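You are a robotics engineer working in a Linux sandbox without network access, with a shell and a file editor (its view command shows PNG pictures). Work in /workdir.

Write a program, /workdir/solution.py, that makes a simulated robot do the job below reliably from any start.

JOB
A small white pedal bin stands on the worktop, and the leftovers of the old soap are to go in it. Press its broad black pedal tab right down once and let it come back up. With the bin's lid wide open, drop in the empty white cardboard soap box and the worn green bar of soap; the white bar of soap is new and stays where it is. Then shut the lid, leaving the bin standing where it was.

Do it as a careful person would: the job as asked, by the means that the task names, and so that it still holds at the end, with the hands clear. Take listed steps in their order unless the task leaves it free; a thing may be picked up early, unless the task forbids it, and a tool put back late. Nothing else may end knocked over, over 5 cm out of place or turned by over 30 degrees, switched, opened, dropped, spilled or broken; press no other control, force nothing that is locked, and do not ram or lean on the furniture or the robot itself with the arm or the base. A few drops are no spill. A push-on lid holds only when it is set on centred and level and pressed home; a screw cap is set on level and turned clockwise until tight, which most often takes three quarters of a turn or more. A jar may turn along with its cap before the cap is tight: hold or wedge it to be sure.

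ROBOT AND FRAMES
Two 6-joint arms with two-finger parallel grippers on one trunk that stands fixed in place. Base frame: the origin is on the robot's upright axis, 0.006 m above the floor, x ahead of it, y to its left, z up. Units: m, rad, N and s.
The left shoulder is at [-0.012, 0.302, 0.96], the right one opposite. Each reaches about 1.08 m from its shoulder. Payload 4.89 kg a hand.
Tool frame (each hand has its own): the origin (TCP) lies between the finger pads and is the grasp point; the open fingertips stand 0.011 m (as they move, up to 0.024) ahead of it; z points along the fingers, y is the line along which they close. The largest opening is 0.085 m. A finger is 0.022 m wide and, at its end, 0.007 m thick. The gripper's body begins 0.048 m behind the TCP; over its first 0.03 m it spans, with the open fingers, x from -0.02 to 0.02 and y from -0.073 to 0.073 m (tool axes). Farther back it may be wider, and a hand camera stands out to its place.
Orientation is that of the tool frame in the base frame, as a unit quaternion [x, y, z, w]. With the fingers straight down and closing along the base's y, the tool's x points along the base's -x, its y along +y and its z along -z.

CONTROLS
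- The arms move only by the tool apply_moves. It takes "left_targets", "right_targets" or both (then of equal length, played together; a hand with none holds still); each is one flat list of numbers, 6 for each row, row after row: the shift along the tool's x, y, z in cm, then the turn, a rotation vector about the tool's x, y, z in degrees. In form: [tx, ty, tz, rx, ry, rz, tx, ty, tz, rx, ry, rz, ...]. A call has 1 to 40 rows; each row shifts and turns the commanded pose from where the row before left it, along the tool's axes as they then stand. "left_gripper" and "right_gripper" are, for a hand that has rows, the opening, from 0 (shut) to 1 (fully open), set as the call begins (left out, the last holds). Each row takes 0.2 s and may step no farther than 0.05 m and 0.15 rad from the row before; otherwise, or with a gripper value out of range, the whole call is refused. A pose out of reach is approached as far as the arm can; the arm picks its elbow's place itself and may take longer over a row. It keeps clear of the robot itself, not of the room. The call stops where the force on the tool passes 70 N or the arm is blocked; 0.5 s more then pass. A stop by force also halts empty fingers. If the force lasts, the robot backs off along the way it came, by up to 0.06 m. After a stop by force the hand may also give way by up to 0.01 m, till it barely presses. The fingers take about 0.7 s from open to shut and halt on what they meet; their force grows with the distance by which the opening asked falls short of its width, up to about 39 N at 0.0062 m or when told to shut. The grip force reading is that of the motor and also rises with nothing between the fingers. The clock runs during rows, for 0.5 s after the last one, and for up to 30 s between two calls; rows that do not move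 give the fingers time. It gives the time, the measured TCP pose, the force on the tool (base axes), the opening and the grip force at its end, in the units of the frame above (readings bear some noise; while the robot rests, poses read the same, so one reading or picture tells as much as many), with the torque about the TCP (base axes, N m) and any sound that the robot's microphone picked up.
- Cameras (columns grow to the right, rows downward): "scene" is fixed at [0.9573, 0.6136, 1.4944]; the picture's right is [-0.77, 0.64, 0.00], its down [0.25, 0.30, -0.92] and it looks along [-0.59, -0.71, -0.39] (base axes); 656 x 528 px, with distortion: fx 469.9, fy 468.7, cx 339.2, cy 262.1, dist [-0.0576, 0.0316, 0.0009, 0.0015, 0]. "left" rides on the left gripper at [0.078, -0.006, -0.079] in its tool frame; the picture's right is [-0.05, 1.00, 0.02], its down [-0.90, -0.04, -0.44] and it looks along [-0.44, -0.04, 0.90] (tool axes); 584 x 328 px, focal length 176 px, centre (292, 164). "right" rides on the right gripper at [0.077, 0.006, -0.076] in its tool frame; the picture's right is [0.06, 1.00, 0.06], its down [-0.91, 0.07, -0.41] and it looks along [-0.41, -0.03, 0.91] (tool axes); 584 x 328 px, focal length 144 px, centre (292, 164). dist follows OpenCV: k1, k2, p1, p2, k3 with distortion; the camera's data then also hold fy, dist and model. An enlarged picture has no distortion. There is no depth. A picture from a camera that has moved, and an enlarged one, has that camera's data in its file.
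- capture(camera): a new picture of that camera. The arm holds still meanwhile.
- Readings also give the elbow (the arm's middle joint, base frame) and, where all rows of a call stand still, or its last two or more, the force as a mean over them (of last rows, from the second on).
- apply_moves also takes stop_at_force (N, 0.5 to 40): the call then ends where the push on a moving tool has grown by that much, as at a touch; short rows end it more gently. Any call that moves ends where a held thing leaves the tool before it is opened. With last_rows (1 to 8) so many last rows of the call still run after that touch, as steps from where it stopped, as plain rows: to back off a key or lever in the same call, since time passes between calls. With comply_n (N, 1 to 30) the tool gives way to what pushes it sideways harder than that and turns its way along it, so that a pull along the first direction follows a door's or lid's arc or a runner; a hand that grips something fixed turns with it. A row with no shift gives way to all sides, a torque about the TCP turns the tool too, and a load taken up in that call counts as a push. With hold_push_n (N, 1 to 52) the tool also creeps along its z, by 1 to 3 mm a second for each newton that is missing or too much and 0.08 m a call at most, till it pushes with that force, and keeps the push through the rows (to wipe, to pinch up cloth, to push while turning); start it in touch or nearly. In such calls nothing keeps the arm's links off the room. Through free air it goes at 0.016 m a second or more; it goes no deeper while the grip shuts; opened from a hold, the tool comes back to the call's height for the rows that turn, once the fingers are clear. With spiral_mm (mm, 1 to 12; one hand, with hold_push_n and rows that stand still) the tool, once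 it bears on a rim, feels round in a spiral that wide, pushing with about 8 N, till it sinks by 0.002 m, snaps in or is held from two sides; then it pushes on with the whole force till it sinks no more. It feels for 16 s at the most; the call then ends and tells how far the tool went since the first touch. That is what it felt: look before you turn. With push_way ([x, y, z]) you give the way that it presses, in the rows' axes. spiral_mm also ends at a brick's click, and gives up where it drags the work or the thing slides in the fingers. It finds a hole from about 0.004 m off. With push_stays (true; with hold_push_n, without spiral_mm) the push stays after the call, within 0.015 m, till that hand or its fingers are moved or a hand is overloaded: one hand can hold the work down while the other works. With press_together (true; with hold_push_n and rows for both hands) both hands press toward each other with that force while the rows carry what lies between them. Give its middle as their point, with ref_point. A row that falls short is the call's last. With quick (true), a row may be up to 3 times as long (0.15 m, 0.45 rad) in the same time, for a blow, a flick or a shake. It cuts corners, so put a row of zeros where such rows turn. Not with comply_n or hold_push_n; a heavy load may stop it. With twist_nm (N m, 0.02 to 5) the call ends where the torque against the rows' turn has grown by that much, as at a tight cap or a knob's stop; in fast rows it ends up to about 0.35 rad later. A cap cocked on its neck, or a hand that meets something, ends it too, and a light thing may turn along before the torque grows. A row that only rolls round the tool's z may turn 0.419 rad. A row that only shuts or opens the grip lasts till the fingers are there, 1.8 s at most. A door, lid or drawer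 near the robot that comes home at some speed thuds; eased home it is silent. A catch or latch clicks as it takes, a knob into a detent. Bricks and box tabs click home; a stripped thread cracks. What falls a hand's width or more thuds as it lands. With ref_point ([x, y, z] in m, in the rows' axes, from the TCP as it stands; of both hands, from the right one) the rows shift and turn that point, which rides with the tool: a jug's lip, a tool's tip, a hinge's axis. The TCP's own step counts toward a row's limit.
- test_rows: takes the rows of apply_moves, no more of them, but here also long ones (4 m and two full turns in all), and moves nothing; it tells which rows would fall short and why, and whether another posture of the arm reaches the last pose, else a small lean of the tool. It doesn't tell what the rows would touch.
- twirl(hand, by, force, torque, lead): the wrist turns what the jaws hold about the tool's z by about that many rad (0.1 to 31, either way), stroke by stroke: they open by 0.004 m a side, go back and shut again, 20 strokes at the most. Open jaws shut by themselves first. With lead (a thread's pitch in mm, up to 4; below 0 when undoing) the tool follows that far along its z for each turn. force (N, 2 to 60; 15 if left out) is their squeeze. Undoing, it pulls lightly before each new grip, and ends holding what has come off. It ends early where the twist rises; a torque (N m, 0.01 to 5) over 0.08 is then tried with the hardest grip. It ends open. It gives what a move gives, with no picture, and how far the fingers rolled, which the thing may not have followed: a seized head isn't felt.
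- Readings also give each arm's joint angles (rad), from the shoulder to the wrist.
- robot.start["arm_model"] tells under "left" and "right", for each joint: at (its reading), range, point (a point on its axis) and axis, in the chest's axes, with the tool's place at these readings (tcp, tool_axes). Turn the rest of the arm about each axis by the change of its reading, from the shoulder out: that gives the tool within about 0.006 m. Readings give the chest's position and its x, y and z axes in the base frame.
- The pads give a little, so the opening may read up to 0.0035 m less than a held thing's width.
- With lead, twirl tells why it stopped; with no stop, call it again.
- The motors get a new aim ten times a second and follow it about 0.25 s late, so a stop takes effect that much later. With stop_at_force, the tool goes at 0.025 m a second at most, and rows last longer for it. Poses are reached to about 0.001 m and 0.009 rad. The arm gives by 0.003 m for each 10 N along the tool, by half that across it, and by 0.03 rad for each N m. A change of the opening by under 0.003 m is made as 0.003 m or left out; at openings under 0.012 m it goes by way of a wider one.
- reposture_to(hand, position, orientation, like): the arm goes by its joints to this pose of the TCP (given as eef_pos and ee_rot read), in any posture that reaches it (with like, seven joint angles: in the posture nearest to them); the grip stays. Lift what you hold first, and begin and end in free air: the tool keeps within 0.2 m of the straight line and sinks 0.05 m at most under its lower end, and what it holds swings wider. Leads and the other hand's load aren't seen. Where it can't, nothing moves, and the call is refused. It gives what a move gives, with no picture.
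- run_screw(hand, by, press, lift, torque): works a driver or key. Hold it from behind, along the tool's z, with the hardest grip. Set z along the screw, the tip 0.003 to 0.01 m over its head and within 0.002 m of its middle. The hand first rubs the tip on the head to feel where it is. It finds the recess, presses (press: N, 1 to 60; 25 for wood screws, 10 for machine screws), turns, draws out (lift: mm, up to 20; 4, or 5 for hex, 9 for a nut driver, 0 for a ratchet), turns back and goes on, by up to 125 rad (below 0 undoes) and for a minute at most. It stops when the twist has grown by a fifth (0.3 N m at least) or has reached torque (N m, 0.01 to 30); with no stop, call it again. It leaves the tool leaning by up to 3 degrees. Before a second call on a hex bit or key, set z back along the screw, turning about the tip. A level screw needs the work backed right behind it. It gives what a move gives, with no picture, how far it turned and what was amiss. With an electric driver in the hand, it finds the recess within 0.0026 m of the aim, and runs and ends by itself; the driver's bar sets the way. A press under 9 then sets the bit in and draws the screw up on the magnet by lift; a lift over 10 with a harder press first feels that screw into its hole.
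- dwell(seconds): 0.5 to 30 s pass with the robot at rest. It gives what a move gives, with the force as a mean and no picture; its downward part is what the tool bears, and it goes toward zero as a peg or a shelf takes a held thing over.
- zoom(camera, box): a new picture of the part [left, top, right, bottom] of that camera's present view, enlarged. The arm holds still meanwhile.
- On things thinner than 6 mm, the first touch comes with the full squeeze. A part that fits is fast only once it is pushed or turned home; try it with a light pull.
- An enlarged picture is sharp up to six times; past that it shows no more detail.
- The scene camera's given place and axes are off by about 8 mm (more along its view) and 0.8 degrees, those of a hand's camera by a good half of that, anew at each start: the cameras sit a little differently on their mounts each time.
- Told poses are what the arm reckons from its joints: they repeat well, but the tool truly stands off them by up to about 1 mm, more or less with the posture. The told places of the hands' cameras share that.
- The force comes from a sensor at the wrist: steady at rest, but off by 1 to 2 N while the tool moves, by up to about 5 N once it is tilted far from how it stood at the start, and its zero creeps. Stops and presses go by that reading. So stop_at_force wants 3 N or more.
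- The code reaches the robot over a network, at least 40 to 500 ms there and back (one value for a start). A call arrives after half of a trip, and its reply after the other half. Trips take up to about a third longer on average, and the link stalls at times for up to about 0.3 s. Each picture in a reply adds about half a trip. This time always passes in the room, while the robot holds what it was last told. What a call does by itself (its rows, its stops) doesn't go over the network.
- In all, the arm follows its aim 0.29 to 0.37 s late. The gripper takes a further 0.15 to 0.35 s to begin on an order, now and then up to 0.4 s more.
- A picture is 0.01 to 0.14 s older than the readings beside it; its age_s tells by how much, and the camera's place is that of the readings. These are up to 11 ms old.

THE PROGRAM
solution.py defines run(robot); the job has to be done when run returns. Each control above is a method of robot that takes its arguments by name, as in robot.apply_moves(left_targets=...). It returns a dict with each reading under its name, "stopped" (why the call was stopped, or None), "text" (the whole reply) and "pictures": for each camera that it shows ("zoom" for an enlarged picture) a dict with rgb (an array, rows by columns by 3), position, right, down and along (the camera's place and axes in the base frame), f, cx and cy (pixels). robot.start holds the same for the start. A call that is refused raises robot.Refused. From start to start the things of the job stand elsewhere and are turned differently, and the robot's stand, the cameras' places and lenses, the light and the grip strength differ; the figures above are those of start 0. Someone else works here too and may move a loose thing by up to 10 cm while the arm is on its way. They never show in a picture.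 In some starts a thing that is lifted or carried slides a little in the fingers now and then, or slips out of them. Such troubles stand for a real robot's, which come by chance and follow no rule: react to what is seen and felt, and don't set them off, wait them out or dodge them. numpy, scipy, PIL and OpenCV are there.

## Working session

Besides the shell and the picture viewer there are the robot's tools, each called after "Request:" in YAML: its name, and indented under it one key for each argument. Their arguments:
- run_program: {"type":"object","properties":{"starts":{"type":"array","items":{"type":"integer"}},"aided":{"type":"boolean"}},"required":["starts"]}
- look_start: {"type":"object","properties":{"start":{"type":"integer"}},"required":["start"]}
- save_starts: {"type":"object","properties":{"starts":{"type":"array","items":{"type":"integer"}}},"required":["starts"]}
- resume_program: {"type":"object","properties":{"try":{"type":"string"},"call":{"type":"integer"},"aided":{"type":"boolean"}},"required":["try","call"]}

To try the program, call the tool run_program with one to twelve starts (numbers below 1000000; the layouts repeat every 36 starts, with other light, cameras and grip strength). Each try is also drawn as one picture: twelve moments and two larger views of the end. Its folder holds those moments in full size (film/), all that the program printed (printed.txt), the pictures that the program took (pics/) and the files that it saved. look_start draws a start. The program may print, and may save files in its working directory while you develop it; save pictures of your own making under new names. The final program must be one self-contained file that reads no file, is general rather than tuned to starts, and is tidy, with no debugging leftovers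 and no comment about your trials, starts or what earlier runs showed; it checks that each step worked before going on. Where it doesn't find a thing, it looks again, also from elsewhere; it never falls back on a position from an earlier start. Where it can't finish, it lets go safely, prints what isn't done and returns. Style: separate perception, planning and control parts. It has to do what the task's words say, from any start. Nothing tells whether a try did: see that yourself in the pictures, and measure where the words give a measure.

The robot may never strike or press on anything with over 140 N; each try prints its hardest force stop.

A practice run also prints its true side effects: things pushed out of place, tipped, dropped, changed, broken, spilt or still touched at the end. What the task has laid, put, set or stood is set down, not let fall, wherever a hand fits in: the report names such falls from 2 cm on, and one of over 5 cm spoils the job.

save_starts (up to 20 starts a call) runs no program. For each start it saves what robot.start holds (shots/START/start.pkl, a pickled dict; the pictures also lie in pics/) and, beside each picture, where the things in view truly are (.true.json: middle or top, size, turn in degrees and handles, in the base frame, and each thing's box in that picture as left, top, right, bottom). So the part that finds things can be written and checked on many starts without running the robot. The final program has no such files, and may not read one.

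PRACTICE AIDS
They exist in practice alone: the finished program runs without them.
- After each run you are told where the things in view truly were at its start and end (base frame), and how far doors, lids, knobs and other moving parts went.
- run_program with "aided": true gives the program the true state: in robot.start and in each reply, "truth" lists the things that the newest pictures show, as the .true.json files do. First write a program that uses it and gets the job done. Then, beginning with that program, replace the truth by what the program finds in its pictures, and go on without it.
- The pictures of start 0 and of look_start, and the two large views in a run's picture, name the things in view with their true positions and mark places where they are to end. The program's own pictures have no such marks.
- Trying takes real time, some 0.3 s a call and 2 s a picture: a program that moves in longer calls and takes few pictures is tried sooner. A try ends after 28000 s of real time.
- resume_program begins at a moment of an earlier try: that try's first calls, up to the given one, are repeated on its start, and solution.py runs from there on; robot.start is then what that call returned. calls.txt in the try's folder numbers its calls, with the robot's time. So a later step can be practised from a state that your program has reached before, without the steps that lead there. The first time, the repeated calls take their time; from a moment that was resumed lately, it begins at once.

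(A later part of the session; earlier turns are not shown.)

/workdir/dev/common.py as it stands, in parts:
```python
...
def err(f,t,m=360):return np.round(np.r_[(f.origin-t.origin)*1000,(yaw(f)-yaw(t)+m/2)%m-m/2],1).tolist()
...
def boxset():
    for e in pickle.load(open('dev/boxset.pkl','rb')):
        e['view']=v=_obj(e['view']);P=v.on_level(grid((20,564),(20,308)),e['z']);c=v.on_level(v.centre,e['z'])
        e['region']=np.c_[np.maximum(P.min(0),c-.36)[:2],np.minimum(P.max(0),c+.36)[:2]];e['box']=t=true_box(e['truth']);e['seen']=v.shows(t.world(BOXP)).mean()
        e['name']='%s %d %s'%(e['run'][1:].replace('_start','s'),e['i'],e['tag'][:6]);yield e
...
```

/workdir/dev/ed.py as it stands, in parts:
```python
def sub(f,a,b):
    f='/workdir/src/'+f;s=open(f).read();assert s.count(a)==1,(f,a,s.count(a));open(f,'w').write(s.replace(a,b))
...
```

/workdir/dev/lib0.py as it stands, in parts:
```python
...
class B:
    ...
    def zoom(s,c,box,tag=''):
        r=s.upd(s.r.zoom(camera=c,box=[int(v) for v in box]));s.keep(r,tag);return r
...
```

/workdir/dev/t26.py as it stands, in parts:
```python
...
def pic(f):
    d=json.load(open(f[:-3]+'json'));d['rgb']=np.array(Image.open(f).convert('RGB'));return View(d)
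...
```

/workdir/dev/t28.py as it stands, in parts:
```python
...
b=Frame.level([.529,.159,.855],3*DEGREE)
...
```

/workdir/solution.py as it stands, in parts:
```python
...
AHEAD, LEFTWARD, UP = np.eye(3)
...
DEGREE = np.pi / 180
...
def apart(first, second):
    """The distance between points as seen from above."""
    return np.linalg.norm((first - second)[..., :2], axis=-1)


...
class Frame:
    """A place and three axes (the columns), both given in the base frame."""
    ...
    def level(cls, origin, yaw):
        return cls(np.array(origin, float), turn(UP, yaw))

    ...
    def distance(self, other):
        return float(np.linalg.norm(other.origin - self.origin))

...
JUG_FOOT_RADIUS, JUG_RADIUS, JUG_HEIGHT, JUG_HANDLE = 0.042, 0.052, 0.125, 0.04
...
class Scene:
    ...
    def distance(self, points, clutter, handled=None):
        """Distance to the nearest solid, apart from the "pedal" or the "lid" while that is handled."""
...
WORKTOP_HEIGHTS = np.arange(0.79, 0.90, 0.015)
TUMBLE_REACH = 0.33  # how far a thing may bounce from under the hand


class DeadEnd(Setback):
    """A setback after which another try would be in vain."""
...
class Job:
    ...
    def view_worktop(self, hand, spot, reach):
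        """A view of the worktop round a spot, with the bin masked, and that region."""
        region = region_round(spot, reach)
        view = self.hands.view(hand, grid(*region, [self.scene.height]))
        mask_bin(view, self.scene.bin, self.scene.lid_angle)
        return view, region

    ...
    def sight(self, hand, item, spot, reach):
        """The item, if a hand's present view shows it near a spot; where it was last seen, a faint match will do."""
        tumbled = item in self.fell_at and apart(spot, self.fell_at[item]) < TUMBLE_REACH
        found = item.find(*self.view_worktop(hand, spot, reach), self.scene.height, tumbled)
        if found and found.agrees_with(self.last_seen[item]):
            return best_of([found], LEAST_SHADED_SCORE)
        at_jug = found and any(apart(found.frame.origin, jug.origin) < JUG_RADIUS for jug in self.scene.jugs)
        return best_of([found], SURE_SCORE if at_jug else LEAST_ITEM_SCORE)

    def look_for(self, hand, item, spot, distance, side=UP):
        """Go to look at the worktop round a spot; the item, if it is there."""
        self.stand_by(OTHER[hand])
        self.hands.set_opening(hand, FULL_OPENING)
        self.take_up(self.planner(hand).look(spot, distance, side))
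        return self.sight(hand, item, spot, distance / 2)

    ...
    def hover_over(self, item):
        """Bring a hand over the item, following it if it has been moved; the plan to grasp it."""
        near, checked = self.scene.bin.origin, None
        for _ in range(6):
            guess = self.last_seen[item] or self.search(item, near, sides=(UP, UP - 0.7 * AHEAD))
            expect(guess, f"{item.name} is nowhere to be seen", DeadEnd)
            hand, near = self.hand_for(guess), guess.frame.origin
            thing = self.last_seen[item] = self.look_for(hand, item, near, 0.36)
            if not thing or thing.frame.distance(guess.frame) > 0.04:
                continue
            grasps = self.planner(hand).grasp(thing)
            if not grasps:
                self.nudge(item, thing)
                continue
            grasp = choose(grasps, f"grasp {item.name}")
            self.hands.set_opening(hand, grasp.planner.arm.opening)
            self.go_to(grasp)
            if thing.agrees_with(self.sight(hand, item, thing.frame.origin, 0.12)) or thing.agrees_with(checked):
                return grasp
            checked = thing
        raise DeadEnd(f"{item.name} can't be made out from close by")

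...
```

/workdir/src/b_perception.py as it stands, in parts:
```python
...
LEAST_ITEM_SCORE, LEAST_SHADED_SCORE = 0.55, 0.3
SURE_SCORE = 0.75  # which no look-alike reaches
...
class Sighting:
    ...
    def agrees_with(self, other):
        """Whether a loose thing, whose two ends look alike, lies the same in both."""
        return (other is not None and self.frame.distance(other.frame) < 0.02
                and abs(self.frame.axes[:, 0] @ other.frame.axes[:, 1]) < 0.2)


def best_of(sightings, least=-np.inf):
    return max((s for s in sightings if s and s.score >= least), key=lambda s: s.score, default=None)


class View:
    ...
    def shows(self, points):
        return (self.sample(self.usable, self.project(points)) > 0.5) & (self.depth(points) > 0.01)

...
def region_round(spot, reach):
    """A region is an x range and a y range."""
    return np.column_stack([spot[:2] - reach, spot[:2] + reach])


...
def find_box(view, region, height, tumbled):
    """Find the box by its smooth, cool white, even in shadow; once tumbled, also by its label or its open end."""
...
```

View /workdir/dev/m1.png

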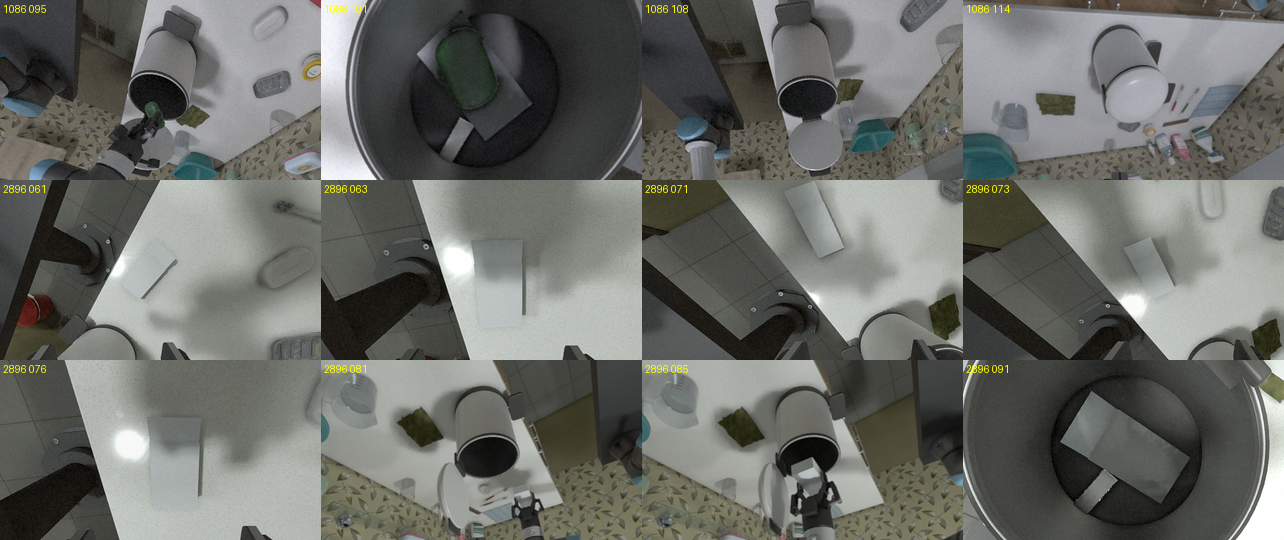

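```bash
cd /workdir/dev; export OMP_NUM_THREADS=1; cp src_030/b_perception.py ../src/b_perception.py; python3 - <<'E'
from ed import *
sub(J,'''        found = item.find(*self.view_worktop(hand, spot, reach), self.scene.height, tumbled)
        if found and found.agrees_with(self.last_seen[item]):
            return best_of([found], LEAST_SHADED_SCORE)
        at_jug = found and any(apart(found.frame.origin, jug.origin) < JUG_RADIUS for jug in self.scene.jugs)
        return best_of([found], SURE_SCORE if at_jug else LEAST_ITEM_SCORE)
''','''        view, region = self.view_worktop(hand, spot, reach)
        found = item.find(view, region, self.scene.height, tumbled)
        at_jug = found and any(apart(found.frame.origin, jug.origin) < JUG_RADIUS for jug in self.scene.jugs)
        if found and found.score >= (SURE_SCORE if at_jug else LEAST_ITEM_SCORE):
            return found
        faint = best_of([item.find(view, region_round(spot, 0.03), self.scene.height, tumbled)], LEAST_SHADED_SCORE)
        return faint if faint and faint.agrees_with(self.last_seen[item]) else None
''')
sub(J,'''        near, checked = self.scene.bin.origin, None
        for _ in range(6):
''','''        near, checked, misses = self.scene.bin.origin, None, 0
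        for _ in range(9):
''')
sub(J,'''            thing = self.last_seen[item] = self.look_for(hand, item, near, 0.36)
            if not thing or thing.frame.distance(guess.frame) > 0.04:
''','''            thing = self.last_seen[item] = self.look_for(hand, item, near, *CLOSE_LOOKS[misses % len(CLOSE_LOOKS)])
            misses += thing is None
            if not thing or thing.frame.distance(guess.frame) > 0.04:
''')
sub(J,'''TUMBLE_REACH = 0.33  # how far a thing may bounce from under the hand
''','''TUMBLE_REACH = 0.33  # how far a thing may bounce from under the hand
# Distances and sides from which to look at a thing in turn, as the hand's own shadow may hide it.
CLOSE_LOOKS = [(0.36, UP), *((0.44, UP + 0.45 * lean) for lean in (-AHEAD, LEFTWARD, -LEFTWARD))]
''')
E
cd ..; bash dev/build.sh final; awk 'length>120' solution.py; cat > dev/t32.py <<'E'
from t26 import *
z=.952-.1125;b=Frame.level([.535,.19,z+.0175],-95*DEGREE);rng=np.random.default_rng(0);S=[]
for i,f in enumerate(sorted(glob.glob('runs/031_start360/pics/*zoom.png'))):
    if i>11:
        v=pic(f);s=find_box(v,region_round(b.origin,.03),z,False);print(f[-12:-9],'%.2f'%s.score,err(s.frame,b,180),end=' | ')
n=ok=0
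for i,e in enumerate(boxset()):
    if i%2:continue
    r=e['region'];p=np.r_[rng.uniform(r[:,0],r[:,1]),e['z']+.0175]
    if apart(p,e['box'].origin)<.12 or not e['view'].shows(p[None]).all():continue
    s=find_box(e['view'],region_round(p,.03),e['z'],False);S.append(s.score);ok+=s.score>=.3 and apart(s.frame.origin,p)<.02
print('\nempty places',len(S),np.percentile(S,[50,90,99]).round(2),'pass before the test of the turn',ok)
E
python3 dev/t32.py
```

```text
1733 solution.py
058 0.39 [-2.8, -12.3, 0.0, -1.0] | 060 0.87 [-0.8, -12.5, 0.0, -1.0] | 063 0.38 [-2.8, -12.3, 0.0, -1.0] | 065 0.90 [-0.8, -12.5, 0.0, -1.0] | 067 0.39 [-2.8, -12.3, 0.0, -1.0] | 070 0.85 [-0.8, -12.5, 0.0, -1.0] | 072 0.40 [-2.8, -12.3, 0.0, -1.0] | 075 0.90 [-2.2, -12.4, 0.0, 2.0] | 077 0.37 [-2.8, -12.3, 0.0, -1.0] | 079 0.89 [-2.8, -12.3, 0.0, -1.0] | 082 0.42 [-2.8, -12.3, 0.0, -1.0] | 
empty places 124 [0.25 0.34 0.41] pass before the test of the turn 6
```

Request:
run_program:
  starts: [360,4320,4681,5042,5404,5765,6127,6489,6851,7213,7574,7937]

```text
start 360: the program ran to its end; ended at 232 s after 91 calls; force stops 0; side effects: none; picture: runs/032_start360/film.png
truly, at the start (base frame, m): pedal middle [0.592, -0.039, 0.879], turned to -0.0 degrees (shut 0.0, open 6.0); pedal bin lid middle [0.495, -0.107, 1.083], turned to -0.0 degrees (shut 0.0, open 94.0); empty soap box middle [0.535, 0.19, 0.863], turned -95.0 degrees; pedal bin middle [0.494, -0.108, 0.952], turned 125.0 degrees; bar of soap middle [0.575, -0.415, 0.851], turned 65.0 degrees
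truly, at the end (base frame, m): pedal middle [0.592, -0.039, 0.879], turned to -0.0 degrees (shut 0.0, open 6.0); pedal bin lid middle [0.495, -0.107, 1.083], turned to -0.0 degrees (shut 0.0, open 94.0); empty soap box middle [0.496, -0.126, 0.887], turned -99.0 degrees; pedal bin middle [0.494, -0.108, 0.952], turned 125.0 degrees; bar of soap middle [0.487, -0.128, 0.909], turned 48.0 degrees
truly, parts that move: pedal turns from 0 (shut) to 6 (open) degrees: -0 at the start, -0 to 6.5 on the way, -0 at the end; pedal bin lid turns from 0 (shut) to 94 (open) degrees: -0 at the start, -0 to 94 on the way, -0 at the end; left wash counter cupboard door turns from 0 (shut) to 94 (open) degrees: 0 at the start, 0 to 0 on the way, 0 at the end; top left wash counter drawer slides from 0 (shut) to 605 (open) mm: 0 at the start, 0 to 0 on the way, 0 at the end; top right wash counter drawer slides from 0 (shut) to 605 (open) mm: 0 at the start, 0 to 0 on the way, 0 at the end; second right wash counter drawer slides from 0 (shut) to 605 (open) mm: -0 at the start, -0 to -0 on the way, -0 at the end; third right wash counter drawer slides from 0 (shut) to 605 (open) mm: 0 at the start, 0 to 0 on the way, 0 at the end
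The soap box and the green soap are in the bin, and its lid is shut.

start 4320: the program ran to its end; ended at 247 s after 96 calls; force stops 0; side effects: none; picture: runs/032_start4320/film.png
truly, at the start (base frame, m): pedal middle [0.592, -0.039, 0.874], turned to -0.0 degrees (shut 0.0, open 6.0); pedal bin lid middle [0.495, -0.107, 1.078], turned to -0.0 degrees (shut 0.0, open 94.0); empty soap box middle [0.535, 0.19, 0.858], turned -95.0 degrees; pedal bin middle [0.494, -0.108, 0.947], turned 125.0 degrees; bar of soap middle [0.575, -0.415, 0.846], turned 65.0 degrees
truly, at the end (base frame, m): pedal middle [0.592, -0.039, 0.874], turned to -0.0 degrees (shut 0.0, open 6.0); pedal bin lid middle [0.495, -0.107, 1.078], turned to -0.0 degrees (shut 0.0, open 94.0); empty soap box middle [0.495, -0.125, 0.882], turned -94.0 degrees; pedal bin middle [0.494, -0.108, 0.947], turned 125.0 degrees; bar of soap middle [0.507, -0.125, 0.903], turned 73.0 degrees
truly, parts that move: pedal turns from 0 (shut) to 6 (open) degrees: -0 at the start, -0 to 6.5 on the way, -0 at the end; pedal bin lid turns from 0 (shut) to 94 (open) degrees: -0 at the start, -0 to 94 on the way, -0 at the end; left wash counter cupboard door turns from 0 (shut) to 94 (open) degrees: 0 at the start, 0 to 0 on the way, 0 at the end; top left wash counter drawer slides from 0 (shut) to 605 (open) mm: 0 at the start, 0 to 0 on the way, 0 at the end; top right wash counter drawer slides from 0 (shut) to 605 (open) mm: 0 at the start, 0 to 0 on the way, 0 at the end; second right wash counter drawer slides from 0 (shut) to 605 (open) mm: -0 at the start, -0 to -0 on the way, -0 at the end; third right wash counter drawer slides from 0 (shut) to 605 (open)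 mm: 0 at the start, 0 to 0 on the way, 0 at the end
Trying again, as the fingers didn't close on the soap box.
The soap box and the green soap are in the bin, and its lid is shut.

start 4681: the program ran to its end; ended at 283 s after 101 calls; force stops 0; side effects: none; picture: runs/032_start4681/film.png
truly, at the start (base frame, m): pedal middle [0.352, -0.072, 0.872], turned to -0.0 degrees (shut 0.0, open 6.0); pedal bin lid middle [0.469, -0.09, 1.076], turned to -0.0 degrees (shut 0.0, open 94.0); empty soap box middle [0.42, 0.259, 0.856], turned 82.0 degrees; pedal bin middle [0.471, -0.09, 0.945], turned -99.0 degrees; bar of soap middle [0.373, -0.485, 0.844], turned 59.0 degrees
truly, at the end (base frame, m): pedal middle [0.352, -0.072, 0.872], turned to -0.0 degrees (shut 0.0, open 6.0); pedal bin lid middle [0.469, -0.09, 1.076], turned to -0.0 degrees (shut 0.0, open 94.0); empty soap box middle [0.482, -0.091, 0.88], turned 64.0 degrees; pedal bin middle [0.471, -0.09, 0.945], turned -99.0 degrees; bar of soap middle [0.469, -0.096, 0.901], turned 53.0 degrees
truly, parts that move: pedal turns from 0 (shut) to 6 (open) degrees: -0 at the start, -0 to 6.5 on the way, -0 at the end; pedal bin lid turns from 0 (shut) to 94 (open) degrees: -0 at the start, -0 to 94 on the way, -0 at the end; right wash counter cupboard door turns from 0 (shut) to 94 (open) degrees: 0 at the start, 0 to 0 on the way, 0 at the end; top left wash counter drawer slides from 0 (shut) to 605 (open) mm: 0 at the start, 0 to 0 on the way, 0 at the end; left wash counter cupboard door turns from 0 (shut) to 94 (open) degrees: 0 at the start, 0 to 0 on the way, 0 at the end; second left wash counter drawer slides from 0 (shut) to 605 (open) mm: 0 at the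 start, 0 to 0 on the way, 0 at the end; top right wash counter drawer slides from 0 (shut) to 605 (open) mm: 0 at the start, 0 to 0 on the way, 0 at the end; second right wash counter drawer slides from 0 (shut) to 605 (open) mm: -0 at the start, -0 to -0 on the way, -0 at the end
Trying again, as the green soap didn't land in the bin.
The soap box and the green soap are in the bin, and its lid is shut.

start 5042: the program ran to its end; ended at 300 s after 115 calls; force stops 0; side effects: none; picture: runs/032_start5042/film.png
truly, at the start (base frame, m): pedal middle [0.507, -0.055, 0.887], turned to -0.0 degrees (shut 0.0, open 6.0); pedal bin lid middle [0.581, 0.037, 1.091], turned to -0.0 degrees (shut 0.0, open 94.0); empty soap box middle [0.515, 0.265, 0.872], turned -141.0 degrees; pedal bin middle [0.582, 0.038, 0.961], turned -39.0 degrees; bar of soap middle [0.593, -0.446, 0.859], turned -14.0 degrees
truly, at the end (base frame, m): pedal middle [0.507, -0.055, 0.887], turned to -0.0 degrees (shut 0.0, open 6.0); pedal bin lid middle [0.581, 0.037, 1.091], turned to -0.0 degrees (shut 0.0, open 94.0); empty soap box middle [0.581, 0.062, 0.911], turned -85.0 degrees; pedal bin middle [0.582, 0.038, 0.961], turned -39.0 degrees; bar of soap middle [0.594, -0.016, 0.883], turned 10.0 degrees
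truly, parts that move: pedal turns from 0 (shut) to 6 (open) degrees: -0 at the start, -0 to 6.5 on the way, -0 at the end; pedal bin lid turns from 0 (shut) to 94 (open) degrees: -0 at the start, -0 to 94 on the way, -0 at the end; right wash counter cupboard door turns from 0 (shut) to 94 (open) degrees: 0 at the start, 0 to 0 on the way, 0 at the end; top left wash counter drawer slides from 0 (shut) to 605 (open) mm: 0 at the start, 0 to 0 on the way, 0 at the end; left wash counter cupboard door turns from 0 (shut) to 94 (open) degrees: 0 at the start, 0 to 0 on the way, 0 at the end; second left wash counter drawer slides from 0 (shut) to 605 (open) mm: 0 at the start, 0 to 0 on the way, 0 at the end; left wall cabinet door turns from 0 (shut) to 108 (open) degrees: 0 at the start, 0 to 0 on the way, 0 at the end; top right wash counter drawer slides from 0 (shut) to 605 (open) mm: 0 at the start, 0 to 0 on the way, 0 at the end
Trying again, as the left arm was stopped (stopped in row 12 (left hand): the held thing left the tool; the commanded pose is now the measured one).
Trying again, as the soap box didn't land in the bin.
Trying again, as the green soap didn't land in the bin.
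The soap box and the green soap are in the bin, and its lid is shut.

start 5404: the program ran to its end; ended at 224 s after 87 calls; force stops 0; side effects: none; picture: runs/032_start5404/film.png
truly, at the start (base frame, m): pedal middle [0.553, 0.031, 0.87], turned to -0.0 degrees (shut 0.0, open 6.0); pedal bin lid middle [0.665, 0.07, 1.074], turned to -0.0 degrees (shut 0.0, open 94.0); empty soap box middle [0.551, 0.536, 0.854], turned -114.0 degrees; pedal bin middle [0.666, 0.07, 0.943], turned -71.0 degrees; bar of soap middle [0.55, -0.194, 0.842], turned 178.0 degrees
truly, at the end (base frame, m): pedal middle [0.553, 0.031, 0.87], turned to -0.0 degrees (shut 0.0, open 6.0); pedal bin lid middle [0.665, 0.07, 1.074], turned to -0.0 degrees (shut 0.0, open 94.0); empty soap box middle [0.66, 0.053, 0.878], turned -124.0 degrees; pedal bin middle [0.666, 0.07, 0.943], turned -71.0 degrees; bar of soap middle [0.665, 0.05, 0.9], turned -177.0 degrees
truly, parts that move: pedal turns from 0 (shut) to 6 (open) degrees: -0 at the start, -0 to 6.5 on the way, -0 at the end; pedal bin lid turns from 0 (shut) to 94 (open) degrees: -0 at the start, -0 to 92.5 on the way, -0 at the end; right wash counter cupboard door turns from 0 (shut) to 94 (open) degrees: 0 at the start, 0 to 0 on the way, 0 at the end; top left wash counter drawer slides from 0 (shut) to 605 (open) mm: 0 at the start, 0 to 0 on the way, 0 at the end; conditioner bottle flip lid turns from 0 (shut) to 150 (open) degrees: -0 at the start, -0 to -0 on the way, -0 at the end; second left wash counter drawer slides from 0 (shut) to 605 (open) mm: 0 at the start, 0 to 0 on the way, 0 at the end; third left wash counter drawer slides from 0 (shut) to 605 (open) mm: 0 at the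 start, 0 to 0 on the way, 0 at the end; top right wash counter drawer slides from 0 (shut) to 605 (open) mm: 0 at the start, 0 to 0 on the way, 0 at the end
The soap box and the green soap are in the bin, and its lid is shut.

start 5765: the program ran to its end; ended at 223 s after 86 calls; force stops 0; side effects: none; picture: runs/032_start5765/film.png
truly, at the start (base frame, m): pedal middle [0.603, 0.135, 0.878], turned to -0.0 degrees (shut 0.0, open 6.0); pedal bin lid middle [0.689, 0.053, 1.082], turned to -0.0 degrees (shut 0.0, open 94.0); empty soap box middle [0.458, 0.378, 0.863], turned -154.0 degrees; pedal bin middle [0.69, 0.052, 0.952], turned -134.0 degrees; bar of soap middle [0.438, -0.118, 0.85], turned 50.0 degrees
truly, at the end (base frame, m): pedal middle [0.603, 0.135, 0.878], turned to -0.0 degrees (shut 0.0, open 6.0); pedal bin lid middle [0.689, 0.053, 1.082], turned to -0.0 degrees (shut 0.0, open 94.0); empty soap box middle [0.686, 0.064, 0.887], turned -144.0 degrees; pedal bin middle [0.69, 0.052, 0.952], turned -134.0 degrees; bar of soap middle [0.686, 0.085, 0.908], turned 73.0 degrees
truly, parts that move: pedal turns from 0 (shut) to 6 (open) degrees: -0 at the start, -0 to 6.5 on the way, -0 at the end; pedal bin lid turns from 0 (shut) to 94 (open) degrees: -0 at the start, -0 to 94 on the way, -0 at the end; top left wash counter drawer slides from 0 (shut) to 605 (open) mm: 0 at the start, 0 to 0 on the way, 0 at the end; left wash counter cupboard door turns from 0 (shut) to 94 (open) degrees: 0 at the start, 0 to 0 on the way, 0 at the end; second left wash counter drawer slides from 0 (shut) to 605 (open) mm: 0 at the start, 0 to 0 on the way, 0 at the end; right wash counter cupboard door turns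 from 0 (shut) to 94 (open) degrees: 0 at the start, 0 to 0 on the way, 0 at the end; right wall cabinet door turns from 0 (shut) to 108 (open) degrees: 0 at the start, 0 to 0 on the way, 0 at the end; soap pump slides from 0 (shut) to 13 (open) mm: -0 at the start, -0 to -0 on the way, -0 at the end
The soap box and the green soap are in the bin, and its lid is shut.

start 6127: the program ran to its end; ended at 286 s after 104 calls; force stops 0; side effects: none; picture: runs/032_start6127/film.png
truly, at the start (base frame, m): pedal middle [0.464, -0.04, 0.88], turned to -0.0 degrees (shut 0.0, open 6.0); pedal bin lid middle [0.443, -0.157, 1.084], turned to -0.0 degrees (shut 0.0, open 94.0); empty soap box middle [0.498, 0.086, 0.865], turned 102.0 degrees; pedal bin middle [0.443, -0.158, 0.954], turned 170.0 degrees; bar of soap middle [0.462, -0.418, 0.852], turned 49.0 degrees
truly, at the end (base frame, m): pedal middle [0.464, -0.04, 0.88], turned to -0.0 degrees (shut 0.0, open 6.0); pedal bin lid middle [0.443, -0.157, 1.084], turned to -0.0 degrees (shut 0.0, open 94.0); empty soap box middle [0.413, -0.151, 0.889], turned 77.0 degrees; pedal bin middle [0.443, -0.158, 0.954], turned 170.0 degrees; bar of soap middle [0.479, -0.191, 0.876], turned 11.0 degrees
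truly, parts that move: pedal turns from 0 (shut) to 6 (open) degrees: -0 at the start, -0 to 6.5 on the way, -0 at the end; pedal bin lid turns from 0 (shut) to 94 (open) degrees: -0 at the start, -0 to 94 on the way, -0 at the end; left wash counter cupboard door turns from 0 (shut) to 94 (open) degrees: 0 at the start, 0 to 0 on the way, 0 at the end; top right wash counter drawer slides from 0 (shut) to 605 (open) mm: 0 at the start, 0 to 0 on the way, 0 at the end; second right wash counter drawer slides from 0 (shut) to 605 (open) mm: -0 at the start, -0 to -0 on the way, -0 at the end; right wash counter cupboard door turns from 0 (shut) to 94 (open) degrees: 0 at the start, 0 to 0 on the way, 0 at the end; soap pump slides from 0 (shut) to 13 (open) mm: -0 at the start, -0 to -0 on the way, -0 at the end
Trying again, as the green soap didn't land in the bin.
The soap box and the green soap are in the bin, and its lid is shut.

start 6489: the program ran to its end; ended at 263 s after 89 calls; force stops 0; side effects: none; picture: runs/032_start6489/film.png
truly, at the start (base frame, m): pedal middle [0.692, 0.143, 0.889], turned to -0.0 degrees (shut 0.0, open 6.0); pedal bin lid middle [0.659, 0.029, 1.093], turned to -0.0 degrees (shut 0.0, open 94.0); empty soap box middle [0.517, 0.351, 0.873], turned 43.0 degrees; pedal bin middle [0.659, 0.027, 0.962], turned 164.0 degrees; bar of soap middle [0.603, -0.375, 0.861], turned 53.0 degrees
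truly, at the end (base frame, m): pedal middle [0.692, 0.143, 0.889], turned to -0.0 degrees (shut 0.0, open 6.0); pedal bin lid middle [0.659, 0.029, 1.093], turned to -0.0 degrees (shut 0.0, open 94.0); empty soap box middle [0.661, 0.021, 0.897], turned 27.0 degrees; pedal bin middle [0.659, 0.028, 0.962], turned 164.0 degrees; bar of soap middle [0.642, 0.006, 0.919], turned 85.0 degrees
truly, parts that move: pedal turns from 0 (shut) to 6 (open) degrees: -0 at the start, -0 to 6.5 on the way, -0 at the end; pedal bin lid turns from 0 (shut) to 94 (open) degrees: -0 at the start, -0 to 94 on the way, -0 at the end; right wall cabinet door turns from 0 (shut) to 108 (open) degrees: 0 at the start, 0 to 0 on the way, 0 at the end; top left wash counter drawer slides from 0 (shut) to 605 (open) mm: 0 at the start, 0 to 0 on the way, 0 at the end; second left wash counter drawer slides from 0 (shut) to 605 (open) mm: 0 at the start, 0 to 0 on the way, 0 at the end; left wash counter cupboard door turns from 0 (shut) to 94 (open) degrees: 0 at the start, 0 to 0 on the way, 0 at the end; soap pump slides from 0 (shut) to 13 (open) mm: -0 at the start, -0 to -0 on the way, -0 at the end; top right wash counter drawer slides from 0 (shut) to 605 (open) mm: 0 at the start, 0 to 0 on the way, 0 at the end
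The soap box and the green soap are in the bin, and its lid is shut.

start 6851: the program ran to its end; ended at 255 s after 92 calls; force stops 0; side effects: none; picture: runs/032_start6851/film.png
truly, at the start (base frame, m): pedal middle [0.403, -0.135, 0.888], turned to -0.0 degrees (shut 0.0, open 6.0); pedal bin lid middle [0.474, -0.041, 1.092], turned to -0.0 degrees (shut 0.0, open 94.0); empty soap box middle [0.51, 0.324, 0.872], turned -40.0 degrees; pedal bin middle [0.475, -0.039, 0.961], turned -37.0 degrees; bar of soap middle [0.402, -0.447, 0.86], turned 112.0 degrees
truly, at the end (base frame, m): pedal middle [0.403, -0.135, 0.888], turned to -0.0 degrees (shut 0.0, open 6.0); pedal bin lid middle [0.474, -0.041, 1.092], turned to -0.0 degrees (shut 0.0, open 94.0); empty soap box middle [0.478, -0.039, 0.896], turned -55.0 degrees; pedal bin middle [0.475, -0.039, 0.961], turned -37.0 degrees; bar of soap middle [0.423, -0.066, 0.884], turned 119.0 degrees
truly, parts that move: pedal turns from 0 (shut) to 6 (open) degrees: -0 at the start, -0 to 6.5 on the way, -0 at the end; pedal bin lid turns from 0 (shut) to 94 (open) degrees: -0 at the start, -0 to 94 on the way, -0 at the end; right wash counter cupboard door turns from 0 (shut) to 94 (open) degrees: 0 at the start, 0 to 0 on the way, 0 at the end; top left wash counter drawer slides from 0 (shut) to 605 (open) mm: 0 at the start, 0 to 0 on the way, 0 at the end; second left wash counter drawer slides from 0 (shut) to 605 (open) mm: 0 at the start, 0 to 0 on the way, 0 at the end; top right wash counter drawer slides from 0 (shut) to 605 (open) mm: 0 at the start, 0 to 0 on the way, 0 at the end; second right wash counter drawer slides from 0 (shut) to 605 (open) mm: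 -0 at the start, -0 to -0 on the way, -0 at the end
The soap box and the green soap are in the bin, and its lid is shut.

start 7213: the program ran to its end; ended at 247 s after 89 calls; force stops 0; side effects: none; picture: runs/032_start7213/film.png
truly, at the start (base frame, m): pedal middle [0.784, 0.001, 0.878], turned to -0.0 degrees (shut 0.0, open 6.0); pedal bin lid middle [0.673, 0.045, 1.082], turned to -0.0 degrees (shut 0.0, open 94.0); empty soap box middle [0.467, 0.133, 0.862], turned 90.0 degrees; pedal bin middle [0.672, 0.046, 0.951], turned 68.0 degrees; bar of soap middle [0.421, -0.126, 0.85], turned 36.0 degrees
truly, at the end (base frame, m): pedal middle [0.784, 0.001, 0.878], turned to -0.0 degrees (shut 0.0, open 6.0); pedal bin lid middle [0.673, 0.045, 1.082], turned to -0.0 degrees (shut 0.0, open 94.0); empty soap box middle [0.648, 0.053, 0.886], turned 84.0 degrees; pedal bin middle [0.672, 0.046, 0.951], turned 68.0 degrees; bar of soap middle [0.712, 0.056, 0.874], turned 69.0 degrees; right wall cabinet door middle [0.949, -0.217, 1.658], turned to 0.0 degrees (shut 0.0, open 108.0)
truly, parts that move: pedal turns from 0 (shut) to 6 (open) degrees: -0 at the start, -0 to 6.5 on the way, -0 at the end; pedal bin lid turns from 0 (shut) to 94 (open) degrees: -0 at the start, -0 to 94 on the way, -0 at the end; right wall cabinet door turns from 0 (shut) to 108 (open) degrees: 0 at the start, 0 to 0 on the way, 0 at the end; left wash counter cupboard door turns from 0 (shut) to 94 (open) degrees: 0 at the start, 0 to 0 on the way, 0 at the end; top left wash counter drawer slides from 0 (shut) to 605 (open) mm: 0 at the start, 0 to 0 on the way, 0 at the end; conditioner bottle flip lid turns from 0 (shut) to 150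 (open) degrees: -0 at the start, -0 to -0 on the way, -0 at the end; spray bottle trigger turns from 0 (shut) to 20 (open) degrees: -0 at the start, -0 to -0 on the way, -0 at the end; right wash counter cupboard door turns from 0 (shut) to 94 (open) degrees: 0 at the start, 0 to 0 on the way, 0 at the end
The soap box and the green soap are in the bin, and its lid is shut.

start 7574: the program ran to its end; ended at 253 s after 85 calls; force stops 0; side effects: none; picture: runs/032_start7574/film.png
truly, at the start (base frame, m): pedal middle [0.755, 0.06, 0.877], turned to -0.0 degrees (shut 0.0, open 6.0); pedal bin lid middle [0.643, 0.02, 1.081], turned to -0.0 degrees (shut 0.0, open 94.0); empty soap box middle [0.481, 0.291, 0.861], turned -31.0 degrees; pedal bin middle [0.642, 0.02, 0.95], turned 110.0 degrees; bar of soap middle [0.481, -0.469, 0.849], turned -72.0 degrees
truly, at the end (base frame, m): pedal middle [0.755, 0.06, 0.877], turned to -0.0 degrees (shut 0.0, open 6.0); pedal bin lid middle [0.643, 0.02, 1.081], turned to -0.0 degrees (shut 0.0, open 94.0); empty soap box middle [0.625, -0.004, 0.885], turned -37.0 degrees; pedal bin middle [0.642, 0.02, 0.95], turned 110.0 degrees; bar of soap middle [0.641, 0.057, 0.873], turned -41.0 degrees
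truly, parts that move: pedal turns from 0 (shut) to 6 (open) degrees: -0 at the start, -0 to 6.5 on the way, -0 at the end; pedal bin lid turns from 0 (shut) to 94 (open) degrees: -0 at the start, -0 to 91.2 on the way, -0 at the end; top left wash counter drawer slides from 0 (shut) to 605 (open) mm: 0 at the start, 0 to 0 on the way, 0 at the end; second left wash counter drawer slides from 0 (shut) to 605 (open) mm: 0 at the start, 0 to 0 on the way, 0 at the end; left wash counter cupboard door turns from 0 (shut) to 94 (open) degrees: 0 at the start, 0 to 0 on the way, 0 at the end; top right wash counter drawer slides from 0 (shut) to 605 (open) mm: 0 at the start, 0 to 0 on the way, 0 at the end; second right wash counter drawer slides from 0 (shut) to 605 (open) mm: -0 at the start, -0 to -0 on the way, -0 at the end
The soap box and the green soap are in the bin, and its lid is shut.

start 7937: the program ran to its end; ended at 248 s after 90 calls; force stops 0; side effects: none; picture: runs/032_start7937/film.png
truly, at the start (base frame, m): pedal middle [0.465, -0.014, 0.87], turned to -0.0 degrees (shut 0.0, open 6.0); pedal bin lid middle [0.57, 0.042, 1.074], turned to -0.0 degrees (shut 0.0, open 94.0); empty soap box middle [0.523, 0.365, 0.854], turned 129.0 degrees; pedal bin middle [0.571, 0.042, 0.943], turned -62.0 degrees; bar of soap middle [0.474, -0.22, 0.842], turned -21.0 degrees
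truly, at the end (base frame, m): pedal middle [0.465, -0.014, 0.87], turned to -0.0 degrees (shut 0.0, open 6.0); pedal bin lid middle [0.57, 0.042, 1.074], turned to -0.0 degrees (shut 0.0, open 94.0); empty soap box middle [0.567, 0.044, 0.878], turned 134.0 degrees; pedal bin middle [0.571, 0.042, 0.943], turned -62.0 degrees; bar of soap middle [0.577, 0.054, 0.9], turned -10.0 degrees
truly, parts that move: pedal turns from 0 (shut) to 6 (open) degrees: -0 at the start, -0 to 6.5 on the way, -0 at the end; pedal bin lid turns from 0 (shut) to 94 (open) degrees: -0 at the start, -0 to 94 on the way, -0 at the end; right wash counter cupboard door turns from 0 (shut) to 94 (open) degrees: 0 at the start, 0 to 0 on the way, 0 at the end; top left wash counter drawer slides from 0 (shut) to 605 (open) mm: 0 at the start, 0 to 0 on the way, 0 at the end; second left wash counter drawer slides from 0 (shut) to 605 (open) mm: 0 at the start, 0 to 0 on the way, 0 at the end; left wash counter cupboard door turns from 0 (shut) to 94 (open) degrees: 0 at the start, 0 to 0 on the way, 0 at the end; top right wash counter drawer slides from 0 (shut) to 605 (open) mm: 0 at the start, 0 to 0 on the way, 0 at the end
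The soap box and the green soap are in the bin, and its lid is shut.
```

```bash
cd /workdir; cp solution.py dev/final_032.py; rm -rf dev/src_032; cp -r src dev/src_032; md5sum solution.py; python3 -c "
print([36*(250+7*i)+l for i,l in enumerate([18,20,21,23,24,25,26,28,29,30,33,35])])"
```

```text
f67ab66db9b7b26c2d7d2e604b404b84  solution.py
[9018, 9272, 9525, 9779, 10032, 10285, 10538, 10792, 11045, 11298, 11553, 11807]
```

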